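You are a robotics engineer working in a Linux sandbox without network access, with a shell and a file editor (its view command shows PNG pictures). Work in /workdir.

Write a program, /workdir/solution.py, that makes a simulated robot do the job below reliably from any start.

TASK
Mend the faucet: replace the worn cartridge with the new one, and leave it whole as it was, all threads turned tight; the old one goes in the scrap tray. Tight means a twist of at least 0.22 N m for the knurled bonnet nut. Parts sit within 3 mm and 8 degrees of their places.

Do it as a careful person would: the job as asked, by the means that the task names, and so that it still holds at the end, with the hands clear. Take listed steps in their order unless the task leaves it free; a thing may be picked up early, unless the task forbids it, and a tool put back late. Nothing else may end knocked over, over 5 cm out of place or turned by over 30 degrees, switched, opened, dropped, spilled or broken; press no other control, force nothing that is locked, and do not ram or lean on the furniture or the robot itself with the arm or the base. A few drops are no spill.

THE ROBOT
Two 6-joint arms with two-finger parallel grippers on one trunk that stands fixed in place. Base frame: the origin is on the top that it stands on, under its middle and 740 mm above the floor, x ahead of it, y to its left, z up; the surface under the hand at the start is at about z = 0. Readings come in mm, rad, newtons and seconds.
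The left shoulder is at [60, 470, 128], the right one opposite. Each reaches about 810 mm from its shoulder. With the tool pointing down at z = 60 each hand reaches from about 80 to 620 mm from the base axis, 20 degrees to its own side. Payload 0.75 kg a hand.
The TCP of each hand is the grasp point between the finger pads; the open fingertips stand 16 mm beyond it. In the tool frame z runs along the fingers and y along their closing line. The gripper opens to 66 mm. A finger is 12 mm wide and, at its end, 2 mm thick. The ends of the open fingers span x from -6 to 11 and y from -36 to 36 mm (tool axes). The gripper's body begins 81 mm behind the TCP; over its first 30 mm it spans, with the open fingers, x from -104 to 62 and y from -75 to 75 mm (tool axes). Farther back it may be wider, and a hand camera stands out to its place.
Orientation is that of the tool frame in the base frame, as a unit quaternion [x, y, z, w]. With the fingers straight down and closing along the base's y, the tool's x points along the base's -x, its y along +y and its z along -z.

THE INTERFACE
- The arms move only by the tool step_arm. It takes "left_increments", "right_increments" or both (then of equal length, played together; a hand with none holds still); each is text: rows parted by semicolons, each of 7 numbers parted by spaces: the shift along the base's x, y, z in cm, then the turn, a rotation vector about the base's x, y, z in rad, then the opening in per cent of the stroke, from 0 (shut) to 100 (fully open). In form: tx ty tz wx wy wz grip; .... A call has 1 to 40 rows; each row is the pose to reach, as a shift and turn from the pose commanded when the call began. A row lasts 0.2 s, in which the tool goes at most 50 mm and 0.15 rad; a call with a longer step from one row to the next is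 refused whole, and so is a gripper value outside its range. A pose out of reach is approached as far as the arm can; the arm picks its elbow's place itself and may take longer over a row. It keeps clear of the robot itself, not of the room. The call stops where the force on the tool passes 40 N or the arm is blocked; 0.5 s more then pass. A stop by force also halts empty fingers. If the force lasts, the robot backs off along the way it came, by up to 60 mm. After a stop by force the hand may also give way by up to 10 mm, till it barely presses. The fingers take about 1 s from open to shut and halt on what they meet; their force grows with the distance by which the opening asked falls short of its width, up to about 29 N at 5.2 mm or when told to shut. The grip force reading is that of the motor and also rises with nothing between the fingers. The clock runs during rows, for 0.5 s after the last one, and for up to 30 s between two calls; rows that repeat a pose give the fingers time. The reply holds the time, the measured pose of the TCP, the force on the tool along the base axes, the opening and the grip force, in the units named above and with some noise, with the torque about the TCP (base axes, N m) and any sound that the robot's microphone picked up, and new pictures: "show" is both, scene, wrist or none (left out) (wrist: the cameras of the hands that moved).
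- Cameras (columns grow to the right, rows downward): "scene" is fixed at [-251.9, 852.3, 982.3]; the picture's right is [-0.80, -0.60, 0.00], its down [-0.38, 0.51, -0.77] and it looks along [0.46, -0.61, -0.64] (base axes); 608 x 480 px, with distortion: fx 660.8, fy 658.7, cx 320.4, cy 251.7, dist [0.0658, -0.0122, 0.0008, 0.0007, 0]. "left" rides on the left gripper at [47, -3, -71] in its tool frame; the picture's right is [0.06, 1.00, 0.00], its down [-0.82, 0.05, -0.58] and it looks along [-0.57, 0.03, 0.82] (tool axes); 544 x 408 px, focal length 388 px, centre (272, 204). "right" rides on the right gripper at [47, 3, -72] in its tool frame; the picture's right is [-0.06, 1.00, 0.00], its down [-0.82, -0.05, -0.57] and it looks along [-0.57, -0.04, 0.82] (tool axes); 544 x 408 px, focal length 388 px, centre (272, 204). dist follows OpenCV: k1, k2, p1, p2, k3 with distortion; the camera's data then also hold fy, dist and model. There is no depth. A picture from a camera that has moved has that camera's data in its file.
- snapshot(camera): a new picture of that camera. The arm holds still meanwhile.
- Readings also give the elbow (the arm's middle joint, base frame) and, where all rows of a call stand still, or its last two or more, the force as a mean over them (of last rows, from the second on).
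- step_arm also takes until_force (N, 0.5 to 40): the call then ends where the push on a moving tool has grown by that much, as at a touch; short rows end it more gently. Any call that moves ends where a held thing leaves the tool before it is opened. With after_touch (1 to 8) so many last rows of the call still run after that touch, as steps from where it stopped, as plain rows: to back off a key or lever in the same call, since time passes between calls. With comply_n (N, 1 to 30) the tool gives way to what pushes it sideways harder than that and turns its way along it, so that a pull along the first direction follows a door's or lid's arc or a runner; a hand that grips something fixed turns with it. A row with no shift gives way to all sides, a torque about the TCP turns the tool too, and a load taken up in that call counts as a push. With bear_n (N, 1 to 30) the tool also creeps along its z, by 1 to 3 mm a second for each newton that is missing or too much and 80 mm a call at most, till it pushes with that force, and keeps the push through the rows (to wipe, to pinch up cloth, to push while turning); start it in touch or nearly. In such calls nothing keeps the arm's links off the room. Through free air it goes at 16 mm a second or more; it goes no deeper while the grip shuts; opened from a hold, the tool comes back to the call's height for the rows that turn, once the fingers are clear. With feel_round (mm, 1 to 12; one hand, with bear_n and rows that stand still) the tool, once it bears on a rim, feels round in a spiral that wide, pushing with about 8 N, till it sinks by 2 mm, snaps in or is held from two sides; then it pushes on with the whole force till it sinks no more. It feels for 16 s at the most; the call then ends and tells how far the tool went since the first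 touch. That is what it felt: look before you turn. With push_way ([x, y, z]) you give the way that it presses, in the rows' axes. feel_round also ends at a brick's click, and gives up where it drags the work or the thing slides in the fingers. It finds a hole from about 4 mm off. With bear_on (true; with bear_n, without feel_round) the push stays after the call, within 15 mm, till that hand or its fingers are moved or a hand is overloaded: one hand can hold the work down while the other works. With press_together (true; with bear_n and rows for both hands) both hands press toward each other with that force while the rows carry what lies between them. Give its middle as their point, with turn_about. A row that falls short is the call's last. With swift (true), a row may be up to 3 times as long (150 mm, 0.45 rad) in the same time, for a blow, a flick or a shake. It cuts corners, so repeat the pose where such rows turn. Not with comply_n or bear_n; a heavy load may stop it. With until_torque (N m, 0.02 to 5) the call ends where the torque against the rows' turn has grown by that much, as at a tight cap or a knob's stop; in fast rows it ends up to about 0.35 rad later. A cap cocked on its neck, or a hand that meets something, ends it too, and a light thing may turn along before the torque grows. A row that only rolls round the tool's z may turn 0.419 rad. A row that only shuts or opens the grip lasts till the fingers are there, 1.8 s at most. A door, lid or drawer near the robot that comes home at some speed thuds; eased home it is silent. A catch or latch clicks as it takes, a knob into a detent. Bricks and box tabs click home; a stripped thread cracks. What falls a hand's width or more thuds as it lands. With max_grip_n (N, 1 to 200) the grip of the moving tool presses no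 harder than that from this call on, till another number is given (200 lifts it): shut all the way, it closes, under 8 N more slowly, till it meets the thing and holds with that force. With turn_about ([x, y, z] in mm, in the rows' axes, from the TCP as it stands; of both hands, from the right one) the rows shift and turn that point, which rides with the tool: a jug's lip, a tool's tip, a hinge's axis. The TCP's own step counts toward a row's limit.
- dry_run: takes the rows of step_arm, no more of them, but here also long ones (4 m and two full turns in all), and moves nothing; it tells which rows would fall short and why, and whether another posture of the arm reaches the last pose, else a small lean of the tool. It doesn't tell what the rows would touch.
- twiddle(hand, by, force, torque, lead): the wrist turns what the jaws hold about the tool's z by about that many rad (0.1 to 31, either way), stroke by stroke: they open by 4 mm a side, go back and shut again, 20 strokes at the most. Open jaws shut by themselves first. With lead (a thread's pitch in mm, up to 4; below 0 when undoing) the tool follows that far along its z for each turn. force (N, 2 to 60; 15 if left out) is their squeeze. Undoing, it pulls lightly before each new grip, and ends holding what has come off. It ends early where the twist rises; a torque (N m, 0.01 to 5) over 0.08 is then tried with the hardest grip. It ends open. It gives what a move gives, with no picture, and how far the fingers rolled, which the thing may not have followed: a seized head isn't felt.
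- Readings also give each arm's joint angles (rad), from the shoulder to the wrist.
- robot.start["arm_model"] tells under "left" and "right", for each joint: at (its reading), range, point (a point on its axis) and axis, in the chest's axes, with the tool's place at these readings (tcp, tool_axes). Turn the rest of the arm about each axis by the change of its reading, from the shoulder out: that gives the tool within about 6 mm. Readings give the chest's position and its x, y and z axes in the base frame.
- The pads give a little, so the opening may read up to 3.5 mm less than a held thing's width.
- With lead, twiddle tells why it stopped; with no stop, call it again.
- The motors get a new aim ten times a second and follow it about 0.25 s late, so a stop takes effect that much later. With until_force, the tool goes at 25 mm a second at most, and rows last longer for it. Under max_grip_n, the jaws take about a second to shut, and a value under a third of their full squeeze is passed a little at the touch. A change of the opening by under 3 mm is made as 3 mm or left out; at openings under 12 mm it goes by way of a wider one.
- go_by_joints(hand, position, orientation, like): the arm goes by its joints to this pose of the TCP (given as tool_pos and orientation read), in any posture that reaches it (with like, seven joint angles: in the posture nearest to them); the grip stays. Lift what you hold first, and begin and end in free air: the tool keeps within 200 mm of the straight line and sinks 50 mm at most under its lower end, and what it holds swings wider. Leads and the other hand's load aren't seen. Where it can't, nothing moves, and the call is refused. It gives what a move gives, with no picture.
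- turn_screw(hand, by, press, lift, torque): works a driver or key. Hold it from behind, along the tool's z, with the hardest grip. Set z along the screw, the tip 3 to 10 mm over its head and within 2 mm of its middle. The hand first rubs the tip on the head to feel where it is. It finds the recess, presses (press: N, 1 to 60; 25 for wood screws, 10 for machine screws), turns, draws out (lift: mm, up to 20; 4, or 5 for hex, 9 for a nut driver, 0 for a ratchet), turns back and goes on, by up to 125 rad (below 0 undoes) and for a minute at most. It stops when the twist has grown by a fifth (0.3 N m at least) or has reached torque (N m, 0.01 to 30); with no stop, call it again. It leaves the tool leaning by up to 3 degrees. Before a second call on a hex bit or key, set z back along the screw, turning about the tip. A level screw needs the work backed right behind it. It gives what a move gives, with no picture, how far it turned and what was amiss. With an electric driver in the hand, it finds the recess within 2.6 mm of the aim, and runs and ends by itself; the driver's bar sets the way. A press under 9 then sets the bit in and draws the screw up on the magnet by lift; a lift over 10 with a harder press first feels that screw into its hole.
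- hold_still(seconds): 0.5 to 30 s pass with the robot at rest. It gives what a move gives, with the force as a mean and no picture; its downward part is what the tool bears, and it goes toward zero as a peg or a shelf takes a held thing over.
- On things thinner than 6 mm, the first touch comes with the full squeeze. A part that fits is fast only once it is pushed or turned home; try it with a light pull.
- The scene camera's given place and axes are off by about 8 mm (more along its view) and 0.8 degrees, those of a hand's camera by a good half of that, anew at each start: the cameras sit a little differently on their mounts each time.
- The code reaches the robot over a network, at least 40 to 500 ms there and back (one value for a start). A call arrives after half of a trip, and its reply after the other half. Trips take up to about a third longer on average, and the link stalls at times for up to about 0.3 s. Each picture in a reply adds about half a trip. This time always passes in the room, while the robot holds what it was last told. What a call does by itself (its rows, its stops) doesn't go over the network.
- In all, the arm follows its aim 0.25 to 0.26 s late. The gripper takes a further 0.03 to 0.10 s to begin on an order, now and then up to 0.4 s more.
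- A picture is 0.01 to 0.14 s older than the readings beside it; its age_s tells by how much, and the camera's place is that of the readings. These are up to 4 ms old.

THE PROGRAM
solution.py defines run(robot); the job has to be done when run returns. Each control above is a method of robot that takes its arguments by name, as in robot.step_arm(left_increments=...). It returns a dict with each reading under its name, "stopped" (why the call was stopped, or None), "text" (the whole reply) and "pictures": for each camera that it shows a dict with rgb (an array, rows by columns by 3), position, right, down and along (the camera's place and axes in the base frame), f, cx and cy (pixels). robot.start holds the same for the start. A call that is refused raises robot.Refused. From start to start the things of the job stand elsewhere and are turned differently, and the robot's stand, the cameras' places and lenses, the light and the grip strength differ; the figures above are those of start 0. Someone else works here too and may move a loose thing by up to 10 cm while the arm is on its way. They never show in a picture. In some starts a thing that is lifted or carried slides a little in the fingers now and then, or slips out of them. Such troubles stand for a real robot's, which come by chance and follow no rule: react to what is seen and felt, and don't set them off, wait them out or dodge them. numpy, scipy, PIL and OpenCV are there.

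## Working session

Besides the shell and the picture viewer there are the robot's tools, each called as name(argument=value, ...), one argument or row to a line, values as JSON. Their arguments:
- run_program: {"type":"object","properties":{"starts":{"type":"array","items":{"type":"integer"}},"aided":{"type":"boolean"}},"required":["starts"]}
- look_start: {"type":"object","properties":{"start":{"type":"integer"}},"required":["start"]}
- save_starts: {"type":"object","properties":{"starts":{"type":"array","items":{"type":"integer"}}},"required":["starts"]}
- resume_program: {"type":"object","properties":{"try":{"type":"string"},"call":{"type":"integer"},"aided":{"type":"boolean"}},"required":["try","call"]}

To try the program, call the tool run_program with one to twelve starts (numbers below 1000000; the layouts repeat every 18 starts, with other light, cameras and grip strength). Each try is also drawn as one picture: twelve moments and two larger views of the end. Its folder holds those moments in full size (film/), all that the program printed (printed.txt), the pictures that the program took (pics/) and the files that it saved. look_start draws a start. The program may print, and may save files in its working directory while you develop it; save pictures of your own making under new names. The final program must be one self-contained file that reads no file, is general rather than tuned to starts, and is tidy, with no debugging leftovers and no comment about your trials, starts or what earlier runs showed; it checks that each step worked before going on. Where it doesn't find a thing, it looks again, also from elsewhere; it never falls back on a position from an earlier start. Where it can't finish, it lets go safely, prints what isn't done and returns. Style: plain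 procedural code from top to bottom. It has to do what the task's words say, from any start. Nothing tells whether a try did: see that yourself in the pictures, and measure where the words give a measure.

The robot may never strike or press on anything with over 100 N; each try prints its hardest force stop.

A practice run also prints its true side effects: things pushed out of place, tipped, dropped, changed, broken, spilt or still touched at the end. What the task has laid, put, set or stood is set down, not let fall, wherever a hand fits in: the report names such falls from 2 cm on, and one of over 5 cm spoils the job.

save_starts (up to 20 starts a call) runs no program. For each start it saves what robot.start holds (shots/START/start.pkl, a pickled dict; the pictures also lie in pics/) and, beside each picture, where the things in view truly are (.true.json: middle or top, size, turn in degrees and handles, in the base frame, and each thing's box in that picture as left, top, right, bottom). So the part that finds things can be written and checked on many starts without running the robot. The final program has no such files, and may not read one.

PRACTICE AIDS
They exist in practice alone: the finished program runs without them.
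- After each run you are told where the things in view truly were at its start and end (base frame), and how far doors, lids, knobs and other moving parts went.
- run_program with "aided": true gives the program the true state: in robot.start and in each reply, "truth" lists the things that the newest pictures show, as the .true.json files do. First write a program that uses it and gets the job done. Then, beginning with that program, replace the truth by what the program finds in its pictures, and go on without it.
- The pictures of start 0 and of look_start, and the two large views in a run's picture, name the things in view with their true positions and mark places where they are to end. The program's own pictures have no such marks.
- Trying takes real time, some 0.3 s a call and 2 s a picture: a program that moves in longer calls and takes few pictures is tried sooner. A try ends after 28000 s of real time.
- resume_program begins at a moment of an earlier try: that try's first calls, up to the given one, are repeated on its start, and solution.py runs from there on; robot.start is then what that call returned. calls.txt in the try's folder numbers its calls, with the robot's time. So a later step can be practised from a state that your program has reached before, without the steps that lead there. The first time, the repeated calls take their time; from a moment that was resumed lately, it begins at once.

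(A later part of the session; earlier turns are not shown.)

```bash
cd /workdir; cat src/d_calib.py src/e_find.py
```

```text
# ---------------------------------------------------------------- finding the faucet, calibrating

TRAVEL_HEIGHT = 205.0


def lever_guesses(view, height):
    """Poses of a lever standing at this height that would explain a pair of red and blue dots."""
    level = height + LEVER_DOTS[0, 2]
    reds, blues = [patches(colour(view["rgb"]) * open_area(view), 0.22) for colour in (redness, blueness)]
    guesses = []
    for red in on_level(view, reds[reds[:, 2] < 900, :2], level):
        for blue in on_level(view, blues[blues[:, 2] < 900, :2], level):
            gap = blue - red
            if 6.5 < np.linalg.norm(gap) < 9.8:
                yaw = np.degrees(np.arctan2(gap[1], gap[0]))
                guesses.append(standing(*(red + gap / 2)[:2], height, yaw) @ pose((0, -LEVER_DOTS[0, 1], 0)))
    return guesses


def travel(hand, goal):
    """Go to a pose by a way that passes over the things on the bench."""
    start = tool_now(hand)
    if np.linalg.norm((goal - start)[:2, 3]) > 45 or abs(wrap(heading(goal) - heading(start))) > 45:
        for end in (start, goal):
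            if end[2, 3] < TRAVEL_HEIGHT - 8:
                move(hand, within_reach(hand, raised(end, TRAVEL_HEIGHT - end[2, 3])), rest=0)
    move(hand, within_reach(hand, goal))


def park(hand):
    if not state[hand]["parked"]:
        travel(hand, pointing(shoulder(hand) + (210, 0, 150), 0))
        state[hand]["parked"] = True


def calibrate_mount(hand, views):
    """Place the camera on its mount by the open fingers, which all these views show alike."""
    arm = state[hand]
    mounts = [inverse(view["tool"]) @ view["given"] for view in views]
    arm["mount"] = pose(np.mean([m[:3, 3] for m in mounts], 0), np.mean([turn_of(m) for m in mounts], 0))
    blend = dict(views[0], rgb=np.max([view["rgb"] for view in views], 0) / 2
                 + np.mean([view["rgb"] for view in views], 0) / 2)
    sight = blend, fingers(np.mean([view["width"] for view in views]))
    arm["errors"], _ = fit([sight], lambda errors: [inverse(mount(hand, errors))],
                           arm["errors"], ERROR_SPREAD, (40, 20, 8, 3))
    for view in views:
        view.pop("open", None)
    return sight


def spot_faucet(view):
    """The whole faucet's pose if this view shows it, for a hand that may not be calibrated."""
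    best, most = None, 0.55
    for lever in lever_guesses(view, LEVER["seat"])[:6]:
        for yaw in (0, -7, 7):
            guess = raised(lever, -LEVER["seat"]) @ pose(turn=(0, 0, yaw))
            found, agreeing = fit_part(view, whole_faucet, guess, raised(guess, 163), (8, 8, 10, 3, 3, 6), (30, 16, 8, 3))
            if agreeing > most and slant(found) < 10:
                best, most = found, agreeing
    return best


def find_faucet():
    for x, y, yaw in ((220, 240, -60), (280, 160, -70), (170, 160, -50), (200, 260, -20)):
        for hand in HANDS:
            move(hand, pointing((x, SIDE[hand] * y, 290), SIDE[hand] * yaw))
            view = look(hand)
            calibrate_mount(hand, [view])
            faucet = spot_faucet(view)
            park(hand)
            if faucet is not None:
                top = carry(faucet, (0, 0, LEVER["seat"]))
                return standing(top[0], top[1], 0, heading(faucet))
    raise Trouble("the faucet was not found")


def viewpoint(hand, target, yaw, tilt, distance):
    """The tool pose from which the camera has a point in the clear part of its picture."""
    in_tool = carry(state[hand]["mount"], np.array([0, -0.1, 1]) * distance)
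    tool = pointing((0, 0, 0), yaw, tilt)
    return pose(np.array(target) - carry(tool, in_tool)) @ tool


def calibrate(hand, faucet):
    """Look at the faucet from several sides, fit the arm's errors and return the faucet's pose."""
    arm = state[hand]
    outward = bearing(hand, faucet[:2, 3])[0]
    views = []
    wishes = [(0, -15, 290), (0, 0, 230), (-90, 0, 220), (-45, 0, 220), (45, 0, 220), (90, 0, 220),
              (135, 0, 220), (0, 25, 220), (-30, 15, 260), (30, 15, 260), (0, 35, 260), (0, -5, 330)]
    for swing, tilt, distance in wishes:
        for extra in (0, 8, 16):
            goal = viewpoint(hand, carry(faucet, (0, -10, 95)), outward + SIDE[hand] * swing, tilt + extra, distance)
            goal[2, 3] = max(goal[2, 3], 205)
            if route_leeway(hand, [goal]) > 0:
                move(hand, goal)
                views.append(look(hand))
                break
        if len(views) == 8:
            break
    if len(views) < 3:
        raise Trouble(f"the {hand} hand cannot get near the faucet")
    finger_sight = calibrate_mount(hand, views)
    founds = [spot_faucet(view) for view in views]
    seen = [None if found is None else inverse(camera_of(view)) @ found for view, found in zip(views, founds)]
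    if sum(found is not None for found in seen) < 3:
        raise Trouble(f"the {hand} hand does not see the faucet")

    def placed(values):
        return pose((*values[-3:-1], 0)) @ faucet @ pose(turn=(0, 0, values[-1]))

    def frames(values):
        in_cameras = [inverse(camera_of(view, values[:-3])) @ placed(values) for view in views]
        return in_cameras + [inverse(mount(hand, values[:-3]))]

    def disagreement(values):
        marks = np.vstack([np.c_[SLAB, np.full(4, SLAB_TOP)], (0, 0, 163), (0, 0, 163)])
        gaps = [project(view, frame, marks) - project(view, found, marks)
                for view, found, frame in zip(views, seen, frames(values)) if found is not None]
        return np.r_[np.ravel(gaps) / 2, (values[8:11] - arm["errors"][8:11]) * 2, values / spread]

    spread = np.r_[ERROR_SPREAD, 100, 100, 30]
    values = least_squares(disagreement, np.r_[arm["errors"], 0, 0, 0], loss="soft_l1", x_scale=spread, max_nfev=20).x
    sights = [(view, whole_faucet) for view in views] + [finger_sight]
    values, agreeing = fit(sights, frames, values, spread, (10, 5, 3))
    arm["errors"] = values[:-3]
    return placed(values)



# ---------------------------------------------------------------- finding the other things

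def fit_upright(view, part, guess, reaches=(12, 6, 3)):
    return fit_part(view, part["shape"], guess, raised(guess, 0.8 * part["height"]), (4, 4, 2, 0.4, 0.4, 4), reaches)


def recognise(view, part, guess):
    """The pose of an upright part at or near guess, or None."""
    best, share = fit_upright(view, part, guess)
    if share < 0.75:
        for place in ring_places(view, part["rings"], guess[:3, 3]):
            for yaw in part["yaws"]:
                found, agreeing = fit_upright(view, part, standing(*place, heading(guess) + yaw), (8, 4, 3))
                if agreeing > share:
                    best, share = found, agreeing
            if share > 0.75:
                break
    if share > 0.6 and abs(best[2, 3] - guess[2, 3]) < 6:
        top = carry(best, (0, 0, 0.8 * part["height"]))
        return standing(top[0], top[1], best[2, 3], heading(best))
    return None


def look_at(hand, target, yaw, tilt, distance, floor):
    """Look at a point from this distance, with the TCP no lower than floor."""
    goal = viewpoint(hand, target, yaw, tilt, distance)
    for _ in range(3):
        goal = within_reach(hand, raised(goal, max(floor - goal[2, 3], 0)))
        goal = pose(target - carry(goal @ state[hand]["mount"], np.array([0, -0.1, 1]) * distance)) @ goal
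    travel(hand, raised(goal, max(floor - goal[2, 3], 0)))
    state["view"] = look(hand)
    return state["view"]


def locate(hand, part, guess, yaw, tilt=0.0):
    """Find a part from close by, with the hand turned as it will work; look round if it is not there."""
    around = [(0, 0, 0)] + [carry(standing(0, 0, 0, yaw + turn), (90, 0, 0)) for turn in (180, 90, -90, 0)]
    floor = guess[2, 3] + part["height"] + 30
    for shift, distance in [((0, 0, 0), 150)] + [(shift, 230) for shift in around]:
        top = carry(guess, (0, 0, 0.8 * part["height"]))
        view = look_at(hand, top + shift, yaw, tilt, distance, floor if distance == 150 else max(floor, 185))
        found = recognise(view, part, guess)
        if found is not None and (distance > 150 or np.linalg.norm((found - guess)[:2, 3]) > 20):
            top = carry(found, (0, 0, 0.8 * part["height"]))
            found = recognise(look_at(hand, top, yaw, tilt, 150, floor), part, found)
        if found is not None:
            return found
    raise Setback(f"the {part['name']} was not found")


def locate_faucet(hand, yaw, tilt):
    before = state[hand]["faucet"]
    found = locate(hand, state["stage"], before, yaw, tilt)
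    for each in HANDS:
        state[each]["faucet"] = found @ inverse(before) @ state[each]["faucet"]
    return found


def survey(hand, x, y, swing=0.0):
    """A wide view of the bench round a point."""
    return look_at(hand, np.array([x, y, 0.0]), bearing(hand, (x, y))[0] + swing, -15, 330, TRAVEL_HEIGHT)


def search_points(hand):
    return [(x, SIDE[hand] * y) for x, y in ((300, 300), (380, 250), (260, 400), (220, 200), (400, 400), (330, 120))]


def spot_new_cartridge(hand):
    """Roughly where the blue cartridge stands."""
    for x, y in search_points(hand):
        view = survey(hand, x, y)
        blues = patches(blueness(view["rgb"]) * open_area(view), 0.3, smallest=300)
        for blue in blues[np.argsort(-blues[:, 2])]:
            guess = standing(*on_level(view, blue[:2], 35)[0, :2], TRAY_FLOOR)
            found = recognise(view, NEW, guess)
            if found is not None:
                return found
    raise Trouble("the new cartridge was not found")


def find_key(hand, place):
    """A cartridge's pose, with the red dot telling the four sides of its stem apart."""
    for swing in (0, 120, -120, 60, -60):
        place = locate(hand, NEW, place, bearing(hand, place[:2, 3])[0] + swing)
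        for quarter in (0, 90, 180, 270):
            turned = place @ pose(turn=(0, 0, quarter))
            in_camera = inverse(camera_of(state["view"])) @ turned
            if find_dots(state["view"], in_camera, cartridge_shape(inverse(in_camera)[:3, 3])[1], 5):
                return turned
    raise Setback("the new cartridge's mark was not found")


def red_area(view):
    """The middle and the sides of the largest red patch in a view, at the height of a tray."""
    red = ((redness(view["rgb"]) > 0.42) & (open_area(view) > 0)).astype(np.uint8)
    red = cv2.morphologyEx(red, cv2.MORPH_OPEN, np.ones((3, 3)))
    count, labels, stats, _ = cv2.connectedComponentsWithStats(cv2.dilate(red, np.ones((15, 15))))
    if count < 2 or stats[1:, cv2.CC_STAT_AREA].max() < 2500:
        return None, None
    pixels = np.argwhere((labels == 1 + stats[1:, cv2.CC_STAT_AREA].argmax()) & (red > 0))[:, ::-1]
    middle, sides, _ = cv2.minAreaRect(on_level(view, pixels, 22)[:, :2].astype(np.float32))
    return np.array(middle), np.sort(sides)


def find_scrap_tray(hand):
    """The middle of the red tray."""
    for point in state["scrap"] + search_points(hand):
        for swing in (0, 0, 40):
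            middle, sides = red_area(survey(hand, *point, swing))
            if middle is None:
                break
            if np.abs(sides - SCRAP_TRAY).max() < 25:
                state["scrap"] = [middle]
                return middle
            point = middle
    raise Trouble("the scrap tray was not found")


def map_bench(hand):
    """Points on the hand's side of the bench, and how far bare wood reaches round each."""
    grid = np.stack(np.meshgrid(np.arange(-80, 500, 5), SIDE[hand] * np.arange(40, 480, 5), [0]), -1)[:, :, 0]
    bare = np.zeros(grid.shape[:2], bool)
    for x, y in ((40, 230), (150, 230), (300, 230)):
        view = survey(hand, x, SIDE[hand] * y)
        pixels = project(view, inverse(camera_of(view)), grid)
        shades = sample(cv2.medianBlur(warmth(view["rgb"]).astype(np.float32), 5), pixels)
        seen = sample(open_area(view), pixels) > 0
        state.setdefault("wood", np.median(shades[seen & (np.linalg.norm(grid - (x, SIDE[hand] * y, 0), axis=2) < 100)]))
        bare |= seen & (np.abs(shades - state["wood"]) < 0.22)
    bare = cv2.morphologyEx(bare.astype(np.uint8), cv2.MORPH_CLOSE, np.ones((2, 2)))
    return grid[..., :2].reshape(-1, 2), 5 * cv2.distanceTransform(np.pad(bare, 1), cv2.DIST_L2, 5)[1:-1, 1:-1].ravel()


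def footprint(part, place):
    """Points on the bench that a part covers, give or take 25 mm."""
    return carry(place, [(0, -length, 0) for length in ((0, 30, 60, 85) if part is LEVER else (0,))])[:, :2]


def free_spot(hand, part):
    """A pose on bare wood with room round it for the part and the open hand."""
    if "bench" not in state[hand]:
        state[hand]["bench"] = map_bench(hand)
    points, room = state[hand]["bench"]
    for other in PARTS:
        if other is not part and other["name"] in state["places"]:
            for point in footprint(other, state["places"][other["name"]]):
                room = np.minimum(room, np.linalg.norm(points - point, axis=1) - 25)
    faucet = state[hand]["faucet"]
    away = np.linalg.norm(points - shoulder(hand)[:2], axis=1)
    margin = np.min([room - 50, away - 170, 500 - away, np.linalg.norm(points, axis=1) - 165,
                     np.linalg.norm(points - faucet[:2, 3], axis=1) - 135,
                     np.linalg.norm(points - carry(faucet, (0, -110, 0))[:2], axis=1) - 105], axis=0)
    for index in np.argsort(points[:, 0] / 100 - np.minimum(margin, 16)):
        if margin[index] < 0:
            break
        natural = bearing(hand, points[index])[0] + heading(tool_now(hand) @ state[hand]["grip"]) - heading(tool_now(hand))
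        for swing in (0, 30, -30, 60, -60, 90, -90, 120, -120):
            place = standing(*points[index], 0, natural + swing)
            nearest = [np.linalg.norm(points - point, axis=1).argmin() for point in footprint(part, place)]
            if room[nearest].min() > 28:
                return place
    raise Trouble(f"there is no room to set the {part['name']} down")
```

```bash
cd /workdir; cat src/f_handle.py src/g_job.py; cat mk.sh; cat dev/dbg.py dev/full.py
```

```text
# ---------------------------------------------------------------- handling parts

def grasp_pose(part, place, yaw, tilt):
    """The tool's pose for holding a part that stands at place; the nut is held on the wrist's axis."""
    middle = 0 if part is NUT else PAD_MIDDLE
    return pointing(carry(place, (0, 0, part["hold"] + tilt / 20)), yaw, tilt) @ pose((-middle, 0, -8))


def approach(hand, part):
    """The hand's yaw and the least tilt with which it can lift a part out of its seat."""
    faucet = state[hand]["faucet"]
    yaws = [bearing(hand, faucet[:2, 3])[0]]
    if part is LEVER:
        yaws = [heading(faucet) + side + swing for swing in (0, 15, -15, 30, -30) for side in (90, -90)]
    lifted = raised(faucet, part["mouth"] + 8)
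    choices = [(tilt + rank, yaw, tilt) for rank, yaw in enumerate(yaws) for tilt in range(0, 50, 2)
               if stretch(hand, grasp_pose(part, lifted, yaw, tilt)) <= REACH]
    if not choices:
        raise Trouble(f"the faucet is out of the {hand} hand's reach")
    return min(choices)[1:]


def come_down(hand, goal, above, within=0.7, point=(0, 0, 0)):
    """Reach a pose from straight above, exactly enough over the last stretch."""
    travel(hand, raised(goal, above + 20))
    over = within_reach(hand, raised(goal, above))
    move(hand, over, rest=0)
    settle(hand, over, 1.5, point)
    move(hand, goal, pace=12, rest=0)
    settle(hand, goal, within, point)


def shut_on(hand, part):
    set_grip(hand, 0)
    if abs(read(hand, "grip_width") - part["width"]) > 3:
        raise Setback(f"the {hand} hand did not get hold of the {part['name']}")


def grasp(hand, part, place, yaw, tilt):
    come_down(hand, grasp_pose(part, place, yaw, tilt), part["height"] - part["hold"] + 16)
    shut_on(hand, part)
    state[hand].update(holding=part, grip=inverse(tool_now(hand)) @ place, tilt=tilt)


def lift(hand, rise, pace=15):
    move(hand, within_reach(hand, raised(tool_now(hand), rise)), pace)


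def open_hand(hand):
    """Take back what the arm was told to go and could not, so that it no longer presses, and let go."""
    if state[hand]["strain"].any():
        glide(hand, -state[hand]["strain"])
    state[hand].update(holding=None, strain=np.zeros(6))
    set_grip(hand, FULL_OPENING)


def check_grip(hand):
    """Measure how the held part lies in the fingers; returns the view."""
    arm, view = state[hand], look(hand)
    check_hold(hand)
    part, tool = arm["holding"], tool_of(view)
    pivot = tool @ pose((PAD_MIDDLE, 0, 8), (0, arm["tilt"], 0))
    best, share = None, 0
    for slide, swing in [(0, 0), (3, 0), (0, 7), (0, -7), (6, 0), (-3, 0), (3, 12), (3, -12), (9, 0)]:
        for twist in (0, -9, 9) if len(part["yaws"]) > 1 else (0,):
            guess = pivot @ pose((0, 0, slide), (0, swing, twist)) @ inverse(pivot) @ tool @ arm["grip"]
            found, agreeing = fit_part(view, part["shape"], guess, pivot, (3, 0.7, 3, 0.5, 3, 8), (14, 8, 4, 3, 3))
            if agreeing > share:
                best, share = found, agreeing
        if share > 0.7:
            break
    if share > 0.45:
        arm["grip"] = inverse(tool) @ best
    state["share"] = share
    return view


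def held_pose(hand):
    return tool_now(hand) @ state[hand]["grip"]


def underside(hand):
    return held_pose(hand)[2, 3]


def push_force(hand):
    return read(hand, "wrist_force")[2]


def creep(hand, stride, line=None):
    """A short step up or down: with the held part kept on the plumb line through a pose or,
    where its seat guides it, giving way sideways. Returns whether something was heard to snap."""
    tool = tool_now(hand)
    if line is None:
        force = read(hand, "wrist_force")[:2]
        row = np.r_[0.25 * force * max(0, 1 - 5 / max(np.linalg.norm(force), 0.01)), stride, 0, 0, 0]
    else:
        aside = (line - held_pose(hand))[:2, 3]
        aside *= 0.6 * max(0, 1 - 0.6 / max(np.linalg.norm(aside), 0.01))
        turn = turn_of(line @ inverse(held_pose(hand)))
        row = np.r_[aside, stride, 0.4 * (turn - np.clip(turn, -0.7, 0.7))]
    reply = glide(hand, row, rest=2)
    state[hand]["strain"] = state[hand]["strain"] + row + np.r_[gap_to(hand, tool)]
    check_hold(hand)
    if reply["stopped"]:
        state[hand]["strain"] = np.zeros(6)
        raise Setback(f"the {hand} hand was stopped ({reply['stopped']})")
    return "snap" in reply["text"]


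def hover(hand, place, gap, above, within):
    """Bring the held part to gap above a pose; returns the push that is read in free air."""
    grip = state[hand]["grip"]
    come_down(hand, raised(place, gap) @ inverse(grip), above, within, grip[:3, 3])
    state[hand]["strain"] = np.zeros(6)
    return np.clip(push_force(hand), 1, 8)


def set_down(hand, place):
    """Lower the held part till it stands at place, and let go of it."""
    part = state[hand]["holding"]
    free = hover(hand, place, 9, 12, 2.5)
    for _ in range(14):
        creep(hand, -2.5, place)
        if push_force(hand) > free + 5.5 or underside(hand) < place[2, 3] - 5:
            break
    if underside(hand) > place[2, 3] + 8:
        raise Setback(f"something is in the way of the {part['name']}")
    state["places"][part["name"]] = standing(*held_pose(hand)[:2, 3], place[2, 3], heading(held_pose(hand)))
    open_hand(hand)
    lift(hand, part["height"] - part["hold"] + 40)


def pick_up(hand, part, yaw, tilt):
    """Take a part from the bench so that it will suit the faucet when the hand is at yaw."""
    place = state["places"][part["name"]]
    for _ in range(4):
        if part is NEW:
            place = find_key(hand, place)
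        turned = yaw + heading(place) - heading(state[hand]["faucet"])
        found = locate(hand, part, place, turned, tilt)
        if part is NEW:
            found = found @ pose(turn=(0, 0, 90 * round(wrap(heading(place) - heading(found)) / 90)))
        still = np.linalg.norm((found - place)[:2, 3]) < 15 and abs(wrap(heading(found) - heading(place))) < 15
        place = state["places"][part["name"]] = found
        if still:
            break
    grasp(hand, part, place, yaw + heading(place) - heading(state[hand]["faucet"]), tilt)
    lift(hand, 30, pace=8)
    check_grip(hand)


def draw_out(hand, part, most):
    """Pull the held part up out of its seat, with a force of at most this much."""
    line = held_pose(hand)
    for _ in range(25):
        guided = push_force(hand) < -8
        creep(hand, 3.5, None if guided else line)
        if underside(hand) > part["mouth"] + 2:
            state[hand]["strain"] = np.zeros(6)
            return True
        if push_force(hand) < -most:
            break
    return False


def take_off(hand, part, most=30):
    """Draw a part off the faucet; False if it holds fast."""
    yaw, tilt = approach(hand, part)
    faucet = locate_faucet(hand, yaw, tilt)
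    grasp(hand, part, raised(faucet, part["seat"]), yaw, tilt)
    if not draw_out(hand, part, most):
        open_hand(hand)
        return False
    state["places"][part["name"]] = held_pose(hand)
    lift(hand, part["clear"] - underside(hand) + 5, pace=10)
    check_grip(hand)
    return True


def feel_in(hand, line, depth, force, offsets, guided=False):
    """Lower the held part to depth; where it catches, keep it pressed and try the offsets in turn."""
    for x, y, twist in offsets:
        idle = 0
        for _ in range(40):
            pressing = push_force(hand) > force or np.linalg.norm(read(hand, "wrist_force")) > 35
            idle += pressing
            if idle > (3 if len(offsets) > 1 else 1):
                break
            aim = line @ pose((x, y, 0), (0, 0, twist))
            if creep(hand, 0 if pressing else -2.5, None if guided else aim) or underside(hand) < depth:
                return True
    return False


def put_on(hand, part):
    """Fetch a part and start it into its seat; returns the seat's pose."""
    yaw, tilt = approach(hand, part)
    faucet = locate_faucet(hand, yaw, tilt)
    seat = raised(faucet, part["seat"])
    if part is LEVER:
        stem, share = fit_upright(state["view"], dict(NEW, shape=stem_shape), raised(faucet, NEW["seat"]))
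        if share > 0.6:
            seat = seat @ pose(turn=(0, 0, np.clip(wrap(heading(stem) - heading(seat)), -7, 7)))
    pick_up(hand, part, yaw, tilt)
    travel(hand, raised(faucet, part["clear"] + 8) @ inverse(state[hand]["grip"]))
    check_grip(hand)
    free = hover(hand, seat, part["mouth"] + 4 - part["seat"], part["clear"] - part["mouth"] - 18 if part["clear"] > part["mouth"] + 26 else 10, 0.6)
    offsets = [(0, 0, 0)] + [(0, 0, twist) for twist in (4, -4) if part is LEVER]
    offsets += [(radius * np.cos(angle), radius * np.sin(angle), 0)
                for radius in (1.8, 3.5) for angle in np.arange(6) * np.pi / 3 + radius]
    if not feel_in(hand, seat, faucet[2, 3] + part["entered"], free + 6, offsets):
        raise Setback(f"the {part['name']} does not enter its seat")
    return seat


# ---------------------------------------------------------------- the nut's thread

STROKE = 280.0          # how far the wrist turns the nut with one grip
TIGHTENING = 0.38       # N m beyond what the wrist reads while the nut runs free


def nut_grip(hand, height, wound):
    """The tool's pose on the nut when its underside is at height and the wrist is wound this far."""
    faucet = state[hand]["faucet"]
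    tool = grasp_pose(NUT, raised(faucet, height), bearing(hand, faucet[:2, 3])[0] + wound, 0)
    return within_reach(hand, tool, REACH + 10)


def turn_nut(hand, height, sense, **options):
    """One stroke on the nut, anticlockwise for sense 1; returns how far the wrist turned."""
    goal = nut_grip(hand, height, -sense * STROKE / 2)
    if np.linalg.norm(gap_to(hand, goal)[0]) > 12:
        come_down(hand, goal, 30, 1.0)
    else:
        roll(hand, -sense * STROKE / 2 - SIDE[hand] * np.degrees(read_joints(hand)[5]), pace=23)
        settle(hand, goal, 1.0)
    shut_on(hand, NUT)
    before = read_joints(hand)[5]
    roll(hand, sense * STROKE, sense * THREAD_PITCH * STROKE / 360, **options)
    return abs(np.degrees(read_joints(hand)[5] - before))


def unscrew_nut(hand):
    """Undo the nut till it lifts off."""
    locate_faucet(hand, bearing(hand, state[hand]["faucet"][:2, 3])[0], 0)
    for _ in range(10):
        left = THREAD_TURNS + 0.1 - state["undone"] / 360
        state["undone"] += turn_nut(hand, NUT["seat"] - THREAD_PITCH * max(left, 0), 1)
        open_hand(hand)
        if state["undone"] > 360 * (THREAD_TURNS + 0.2):
            lift(hand, 40)
            if take_off(hand, NUT, most=13):
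                return
    raise Trouble("the bonnet nut does not come off")


def start_nut(hand):
    """Set the nut on its thread and give it a first turn under a light push."""
    seat = put_on(hand, NUT)
    feel_in(hand, seat, seat[2, 3] - 1.5, 9, [(0, 0, 0)])
    for _ in range(2):
        move(hand, held_pose(hand) @ pose(turn=(0, 0, -35)) @ inverse(state[hand]["grip"]))
        feel_in(hand, seat @ pose(turn=(0, 0, heading(held_pose(hand)) - heading(seat))), seat[2, 3] - 1.5, 9, [(0, 0, 0)])
    if underside(hand) > seat[2, 3] + 2.5:
        raise Setback("the bonnet nut does not take the thread")
    seated(hand, NUT)
    state["undone"] = 360 * THREAD_TURNS - 70


def twist(hand):
    return read(hand, "wrist_torque")[2]


def tighten_nut(hand):
    """Run the nut down till it bears, then turn it on by small steps till it is tight."""
    running = []
    for _ in range(10):
        height = NUT["seat"] - THREAD_PITCH * (THREAD_TURNS - max(state["undone"], 0) / 360)
        state["undone"] -= turn_nut(hand, height, -1, until_torque=0.15)
        if not state["reading"]["stopped"]:
            running.append(twist(hand))
        else:
            free = np.clip(np.median(running or [0.15]), 0.05, 0.3)
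            twists = []
            for _ in range(20):
                glide(hand, np.r_[0, 0, 0, 1.5 * read_tool(hand)[:3, 2]], rest=3)
                twists.append(twist(hand) - free)
                if len(twists) > 1 and min(twists[-2:]) > TIGHTENING:
                    break
            if max(np.minimum(twists[1:], twists[:-1])) > TIGHTENING - 0.1:
                roll(hand, 2)
                open_hand(hand)
                lift(hand, 40)
                return
        open_hand(hand)
    raise Trouble("the bonnet nut does not get tight")


# ---------------------------------------------------------------- the job

def seated(hand, part):
    open_hand(hand)
    del state["places"][part["name"]]


def prepare(_):
    """Find the faucet and calibrate both hands on it."""
    for hand in HANDS:
        park(hand)
    faucet = find_faucet()
    for hand in HANDS:
        state[hand]["faucet"] = calibrate(hand, faucet)
        park(hand)
    state["nearer"] = min(HANDS, key=lambda hand: bearing(hand, state[hand]["faucet"][:2, 3])[1])
    state[state["nearer"]]["bench"] = map_bench(state["nearer"])


def remove(hand, part):
    """Take a part in hand: off the faucet, or from where it has got to."""
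    if part["name"] in state["places"]:
        pick_up(hand, part, *approach(hand, part))
    elif part is NUT:
        unscrew_nut(hand)
    elif not take_off(hand, part):
        raise Setback(f"the {part['name']} does not come off")
    state["stage"] = EMPTY if part is WORN else OPENED


def put_aside(hand, part):
    remove(hand, part)
    set_down(hand, free_spot(hand, part))


def scrap(hand, part):
    remove(hand, part)
    middle = find_scrap_tray(hand)
    check_grip(hand)
    outward = bearing(hand, middle)[0] + heading(held_pose(hand)) - heading(tool_now(hand))
    places = [standing(*middle, TRAY_FLOOR, outward + swing) for swing in (0, 45, -45, 90, -90)]
    tools = [place @ inverse(state[hand]["grip"]) for place in places]
    rooms = [min(route_leeway(hand, [raised(tool, 150), tool]), 0.3) for tool in tools]
    set_down(hand, places[int(np.argmax(rooms))])
    if np.linalg.norm(find_scrap_tray(hand) - state["places"][part["name"]][:2, 3]) > 50:
        raise Setback(f"the {part['name']} is not in the scrap tray")


def fit_cartridge(hand, part):
    if part["name"] not in state["places"]:
        state["places"][part["name"]] = spot_new_cartridge(hand)
    seat = put_on(hand, part)
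    feel_in(hand, seat, seat[2, 3] - 5, 30, [(0, 0, 0)], guided=True)
    if underside(hand) > seat[2, 3] + 2.5:
        twists = [(0, 0, twist) for twist in (4, -4, 8, -8, 12, -12)]
        if not feel_in(hand, seat, seat[2, 3] + 2, 28, twists):
            raise Setback("the new cartridge does not go home")
        feel_in(hand, seat, seat[2, 3] - 5, 30, [(0, 0, 0)], guided=True)
    seated(hand, part)
    state["stage"] = OPENED
    lift(hand, 45)


def screw_on(hand, part):
    if part["name"] in state["places"]:
        start_nut(hand)
    tighten_nut(hand)


def press_on(hand, part):
    seat = put_on(hand, part)
    if not feel_in(hand, seat, seat[2, 3] - 6, 32, [(0, 0, 0)], guided=True):
        raise Setback(f"the {part['name']} does not snap home")
    seated(hand, part)
    state["stage"] = WHOLE if part is LEVER else OPENED
    lift(hand, 45)


def recover(hand):
    """Empty the hand after a setback and lift it clear."""
    raise Trouble("no recovery yet")


STEPS = [
    ("take off the lever", put_aside, None, LEVER),
    ("take off the dome cap", put_aside, None, CAP),
    ("unscrew the bonnet nut", put_aside, None, NUT),
    ("scrap the worn cartridge", scrap, "right", WORN),
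    ("fit the new cartridge", fit_cartridge, "left", NEW),
    ("screw the bonnet nut tight", screw_on, None, NUT),
    ("press on the dome cap", press_on, None, CAP),
    ("press on the lever", press_on, None, LEVER),
]


def do_step(action, hand, part):
    hand = hand or state["nearer"]
    park(HANDS[hand == "left"])
    for attempt in range(5):
        try:
            return action(hand, part)
        except Setback as setback:
            print(f"Setback: {setback}")
            recover(hand)
    raise Trouble(f"the {part['name']} could not be handled")


def run(robot):
    set_up(robot)
    state.update(places={}, scrap=[], stage=WHOLE, undone=0.0)
    remaining = list(STEPS)
    try:
        prepare(None)
        while remaining:
            do_step(*remaining[0][1:])
            remaining.pop(0)
        for hand in HANDS:
            park(hand)
    except (Trouble, robot.Refused) as trouble:
        print(f"Stopped: {trouble}. Not done: " + ", ".join(words for words, *_ in remaining))
#!/bin/bash
cd /workdir; cat src/*.py dev/dbg.py dev/$1.py > solution.py; python3 -m py_compile solution.py


# ================= development only
import pickle, time, inspect, traceback
np.set_printoptions(precision=2, suppress=True, linewidth=170)
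LOG = []
NCALL = [0]
VERBOSE = [False]
TRACE = open('trace.txt', 'a') if __name__ != '__main__' else None
def who(n=4):
    return '<'.join(f.function for f in inspect.stack(0)[2:12] if f.function not in ('wrapper', 'step', 'glide', '<module>', 'run_path', '_run_module_code', '_run_code'))[:n * 12]
def fmt(T): return 'None' if T is None else f"{T[:3,3].round(1)} yaw {heading(T):.1f} lean {np.degrees(T[:2,2]).round(1)}"
def extra():
    known = ('clock', 'left_', 'right_', 'chest', 'left joints', 'right joints', 'pictures')
    return ' | '.join(l[:150] for l in state['reading']['text'].split('\n') if not l.startswith(known))
def line_of(hand, tag=''):
    T = tool_now(hand); r = state['reading']
    u = f" u={held_pose(hand)[:3,3].round(1)}" if state[hand]['holding'] else ''
    return f"{tag} {hand[0]} t={r['clock']} p={T[:3,3].round(1)} yaw={heading(T):.1f} z={np.degrees(T[:2,2]).round(1)}{u} F={r[hand+'_wrist_force']} T={r[hand+'_wrist_torque']} w={r[hand+'_grip_width']} {extra()}"
def say(hand, tag=''): out(line_of(hand, tag))
def out(text):
    print(text); TRACE.write('** ' + text + '\n'); TRACE.flush()
_look = look
def look(hand):
    v = _look(hand)
    LOG.append(dict({k: x for k, x in v.items() if k != 'rgb'}, raw=state['reading']['pictures'][hand]['rgb'], who=who(6), errors=state[hand]['errors'].copy(), mount=state[hand]['mount'].copy(), truth=state['reading'].get('truth'), clock=state['reading']['clock'], call=NCALL[0], grip=state[hand].get('grip'), holding=(state[hand]['holding'] or {}).get('name')))
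    TRACE.write(f'   look {len(LOG) - 1} ' + truths('') + '\n')
    return v
_step = step
def step(hand, rows, **o):
    r = _step(hand, rows, **o); NCALL[0] += 1
    TRACE.write(line_of(hand, f'#{NCALL[0]} {who(2)}') + '\n'); TRACE.flush()
    if VERBOSE[0] or r['stopped'] or extra().strip(' |'): print(f'#{NCALL[0]} {who(3)} {extra()}')
    return r
def truths(*names):
    return '; '.join(f"{t['name']} {t['centre']} yaw {t['yaw']} tilt {t['tilt']} z {t['foot_top_z']}" for t in state['reading'].get('truth', []) if 'centre' in t and 'size' in t and any(n in t['name'] for n in names) and 'leaflet' not in t['name'] and 'white' not in t['name'])
def show_truth(*names): out('    ' + truths(*names))
NAMED = {'lever': LEVER, 'dome cap': CAP, 'bonnet nut': NUT, 'worn cartridge': WORN, 'new cartridge': NEW, 'WHOLE': WHOLE, 'OPENED': OPENED, 'EMPTY': EMPTY}
def name_of(p): return next((k for k, v in NAMED.items() if v is p), None)
def snapshot_state():
    import copy
    st = {k: v for k, v in state.items() if k not in ('robot', 'reading', 'view')}
    for h in HANDS: st[h] = dict(st[h], holding=name_of(st[h]['holding']))
    st['stage'] = name_of(st.get('stage'))
    return copy.deepcopy(st)
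MARKS = {}
def dump():
    pickle.dump(dict(log=LOG, state=snapshot_state(), marks=MARKS), open('log.pkl', 'wb'))
def restore(robot, run, call=None):
    d = pickle.load(open(f'/workdir/runs/{run}/log.pkl', 'rb'))
    old = d['state'] if call is None else d['marks'][call]
    state.clear(); state.update(old); state['robot'] = robot; note(robot.start)
    state['stage'] = NAMED.get(state.get('stage'))
    for h in HANDS: state[h]['holding'] = NAMED.get(state[h].get('holding'))
    NCALL[0] = call or 0
def watch(name, describe):
    inner = globals()[name]
    def wrapper(*a, **k):
        n = NCALL[0]
        result = inner(*a, **k)
        text = describe(result, n, *a, **k)
        if text: out(f'  {name} #{NCALL[0]} {text}')
        return result
    globals()[name] = wrapper
FORCES = []
watch('creep', lambda r, n, hand, *a: FORCES.append((NCALL[0], push_force(hand), np.linalg.norm(read(hand, 'wrist_force')[:2]))))
def span(n):
    f = np.array([x[1:] for x in FORCES if x[0] > n] or [(0, 0)])
    return f'{len(f)} steps Fz {f[:,0].min():.0f}..{f[:,0].max():.0f} side {f[:,1].max():.0f}'
watch('calibrate', lambda r, n, hand, f: f"{hand} {fmt(r)} d={bearing(hand, r[:2,3])[1]:.0f} {state[hand]['errors'].round(1)}")
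watch('locate', lambda r, n, hand, part, guess, yaw, tilt=0: f"{name_of(part)} {fmt(r)[:-13]} moved {(r - guess)[:3,3].round(1)} tilt {tilt} looks {sum(v['call'] > n for v in LOG)}")
watch('check_grip', lambda r, n, hand: f"{state['share']:.2f} {fmt(pose(turn=(0, 180 - state[hand]['tilt'], 0)) @ state[hand]['grip'])}")
watch('draw_out', lambda r, n, *a: f"{r} {span(n)}")
watch('feel_in', lambda r, n, hand, *a, **k: f"{r} {span(n)} u={held_pose(hand)[:3,3].round(1)}")
watch('set_down', lambda r, n, hand, place: f"{fmt(place)[:-13]} {span(n)}")
watch('turn_nut', lambda r, n, hand, *a, **k: f"{r:.0f} T={twist(hand)} F={read(hand, 'wrist_force')}")
watch('find_scrap_tray', lambda r, n, hand: f"{r.round(0)} looks {sum(v['call'] > n for v in LOG)}")
_do_step = do_step
def do_step(action, hand, part):
    MARKS[NCALL[0]] = snapshot_state()
    out(f"== call {NCALL[0]} {action.__name__} {part['name']}")
    try: return _do_step(action, hand, part)
    finally: dump()
_run = run
def run(robot):
    try: _run(robot)
    finally: dump()
def go_on(robot, run, call, first):
    restore(robot, run, call)
    try:
        for _, *a in STEPS[first:]: do_step(*a)
        for hand in HANDS: park(hand)
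    finally: dump()
```

View /workdir/start0/pics/000_scene.png

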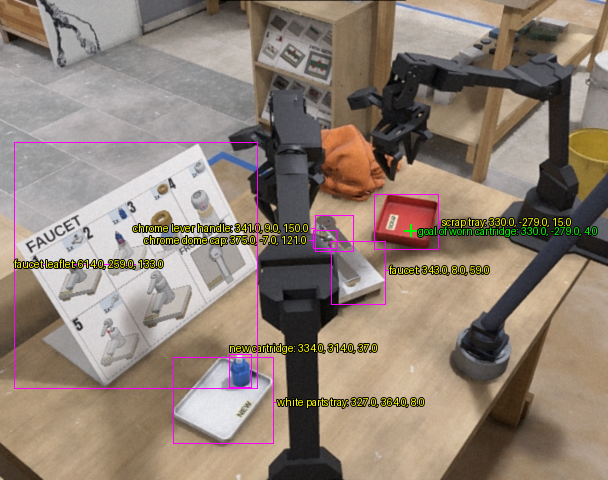

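```bash
cd /workdir; ls; ls runs | tail -20; ls runs/026_start4; cat runs/026_start4/printed.txt | cut -c1-220 | head -120; cat start0/pics/000_scene.true.json 2>/dev/null | head -60
```

```text
__pycache__
dev
mk.sh
pics
runs
shots
solution.py
src
src_old1
start0
009_start4
010_start4
011_start4
012_start4
013_start4
014_start4
015_start4
016_start4
017_start4
018_start4
019_start4
020_start4
021_start4
022_start4
023_start4
024_start4
025_start4
026_start0
026_start4
027_start4
calls.txt
film
film.png
log.pkl
pics
printed.txt
solution.py
trace.txt
  calibrate #21 left [305.9  85.9   0. ] yaw -55.7 lean [0. 0.] d=456 [ 0.   0.4 -0.1 -2.5  1.6  2.2 -0.2  1.7 -0.8  2.3  0.9  0.3  0.1  0.7]
  calibrate #38 right [307.3  84.2   0. ] yaw -55.8 lean [0. 0.] d=607 [ 0.   0.1  0.5  1.  -1.9 -1.  -0.2  4.9 -1.9  6.2  9.2  0.4  0.   0.4]
== call 45 put_aside lever
  locate #48 WHOLE [305.8  86.2   1. ] yaw -55.3 moved [-0.1  0.3  1. ] tilt 0 looks 1
#67 creep<draw_out<take_off<remove<put_a heard: pop
  draw_out #71 True 6 steps Fz -8..-3 side 4
  check_grip #73 0.91 [  0.    0.  -20.8] yaw -91.0 lean [-0.3  0.2]
  set_down #88 [-10. 195.   0.] yaw 164.7 l 5 steps Fz 1..14 side 1
== call 88 put_aside dome cap
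  locate #92 OPENED [306.6  86.4   0.2] yaw -55.1 moved [ 0.8  0.2 -0.8] tilt 0 looks 1
#109 creep<draw_out<take_off<remove<put_a heard: pop
  draw_out #116 True 9 steps Fz -4..-2 side 4
  check_grip #118 0.82 [ -3.5   0.1 -18.3] yaw 3.1 lean [1.6 0.1]
  set_down #133 [ 80. 180.   0.] yaw -83.0 4 steps Fz 2..8 side 1
== call 133 put_aside bonnet nut
  locate #137 OPENED [306.3  86.2   0.5] yaw -55.3 moved [-0.3 -0.1  0.3] tilt 0 looks 1
  turn_nut #148 279 T=-0.12 F=[ 0.6 -0.6  2.4]
  turn_nut #156 278 T=-0.12 F=[ 4.6 -5.9  2. ]
  turn_nut #161 278 T=-0.12 F=[ 3.4 -3.5  0.5]
  turn_nut #168 279 T=-0.14 F=[ 4.9 -8.4  0.6]
  turn_nut #173 279 T=-0.08 F=[ 4.7 -6.3 -0.2]
  locate #179 OPENED [306.   88.    0.7] yaw -54.2 moved [-0.3  1.8  0.1] tilt 0 looks 1
  draw_out #198 True 6 steps Fz -2..-1 side 5
  check_grip #200 0.99 [  0.7   0.2 -19.2] yaw 3.3 lean [0.2 0.2]
  set_down #211 [105. 275.   0.] yaw -73.7 3 steps Fz 1..10 side 2
== call 211 scrap worn cartridge
  locate #216 OPENED [308.2  88.2  -1.2] yaw -55.0 moved [ 0.7  1.9 -1.8] tilt 22 looks 1
#230 set_grip<shut_on<grasp<take_off<remo stopped in row 3 (right hand): the held thing left the tool; the commanded pose is now the measured one
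  draw_out #247 True 17 steps Fz -20..-4 side 15
  check_grip #249 0.80 [  9.6  -0.7 -55.2] yaw -123.9 lean [-11.4   0.6]
  find_scrap_tray #264 [ 363. -356.] looks 7
  check_grip #265 0.86 [  9.7  -0.7 -54.9] yaw -122.3 lean [-11.8   0.5]
  set_down #275 [ 363.4 -355.9    4. ] yaw -103.9 l 3 steps Fz 2..9 side 1
  find_scrap_tray #278 [ 335. -318.] looks 1
== call 278 fit_cartridge new cartridge
  locate #284 EMPTY [307.   85.5   0.6] yaw -55.4 moved [ 0.2 -4.4  1.8] tilt 0 looks 1
  locate #288 new cartridge [328.  360.6   3.4] yaw 129.2 moved [1.1 0.  0.9] tilt 0 looks 1
  locate #292 new cartridge [326.3 361.9   3.5] yaw 129.9 moved [-1.7  1.4  0.1] tilt 0 looks 1
  locate #297 new cartridge [326.  359.8   3.9] yaw -138.7 l moved [-0.3 -2.1  0.4] tilt 0 looks 1
  locate #299 new cartridge [326.1 360.3   4.2] yaw -139.0 l moved [0.1 0.5 0.3] tilt 0 looks 1
  check_grip #309 0.84 [ -1.1   0.1 -52.2] yaw 10.0 lean [-0.3  0.2]
  check_grip #313 0.87 [ -1.3   0.3 -52.3] yaw 10.6 lean [-0.2  0. ]
  feel_in #331 True 4 steps Fz 1..4 side 4 u=[307.3  85.4 109.9]
  feel_in #354 False 23 steps Fz 1..32 side 7 u=[308.5  83.8  85.1]
== call 357 screw_on bonnet nut
  locate #359 OPENED [306.5  85.7   1.1] yaw -55.4 moved [-0.5  0.2  0.5] tilt 0 looks 1
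  locate #363 bonnet nut [102.7 274.2   1.8] yaw -73.9 moved [-0.  -0.   1.8] tilt 0 looks 1
  check_grip #374 0.99 [  0.4   0.2 -17. ] yaw 0.5 lean [0.6 0.1]
  check_grip #378 0.97 [  0.3   0.2 -16.8] yaw 0.3 lean [ 0.8 -0.1]
  feel_in #394 True 9 steps Fz 1..9 side 3 u=[306.4  85.5 119.7]
  feel_in #399 False 5 steps Fz 2..10 side 3 u=[307.3  86.1 114.4]
  feel_in #402 False 2 steps Fz 12..12 side 4 u=[307.2  85.8 114. ]
  feel_in #404 False 1 steps Fz 10..10 side 2 u=[306.8  85.7 113.4]
  turn_nut #411 278 T=0.14 F=[-0.6 -3.9  4. ]
  turn_nut #417 278 T=0.09 F=[ 3.5 -7.2  1.4]
  turn_nut #422 278 T=0.13 F=[ 2.3 -3.8 -0.6]
#427 roll<turn_nut<tighten_nut<screw_on<d stopped in row 26 (left hand): the torque grew by the amount asked; the commanded pose is now the measured one
  turn_nut #427 183 T=-0.31 F=[1.  0.3 0.3]
== call 436 press_on dome cap
  locate #440 OPENED [307.2  86.8   0.8] yaw -54.8 moved [ 0.7  1.1 -0.2] tilt 0 looks 1
  locate #444 dome cap [ 80.1 177.7  -2.7] yaw -83.0 moved [-0.  -2.1 -2.7] tilt 0 looks 1
Setback: the left hand did not get hold of the dome cap
Stopped: no recovery yet. Not done: press on the dome cap, press on the lever
```

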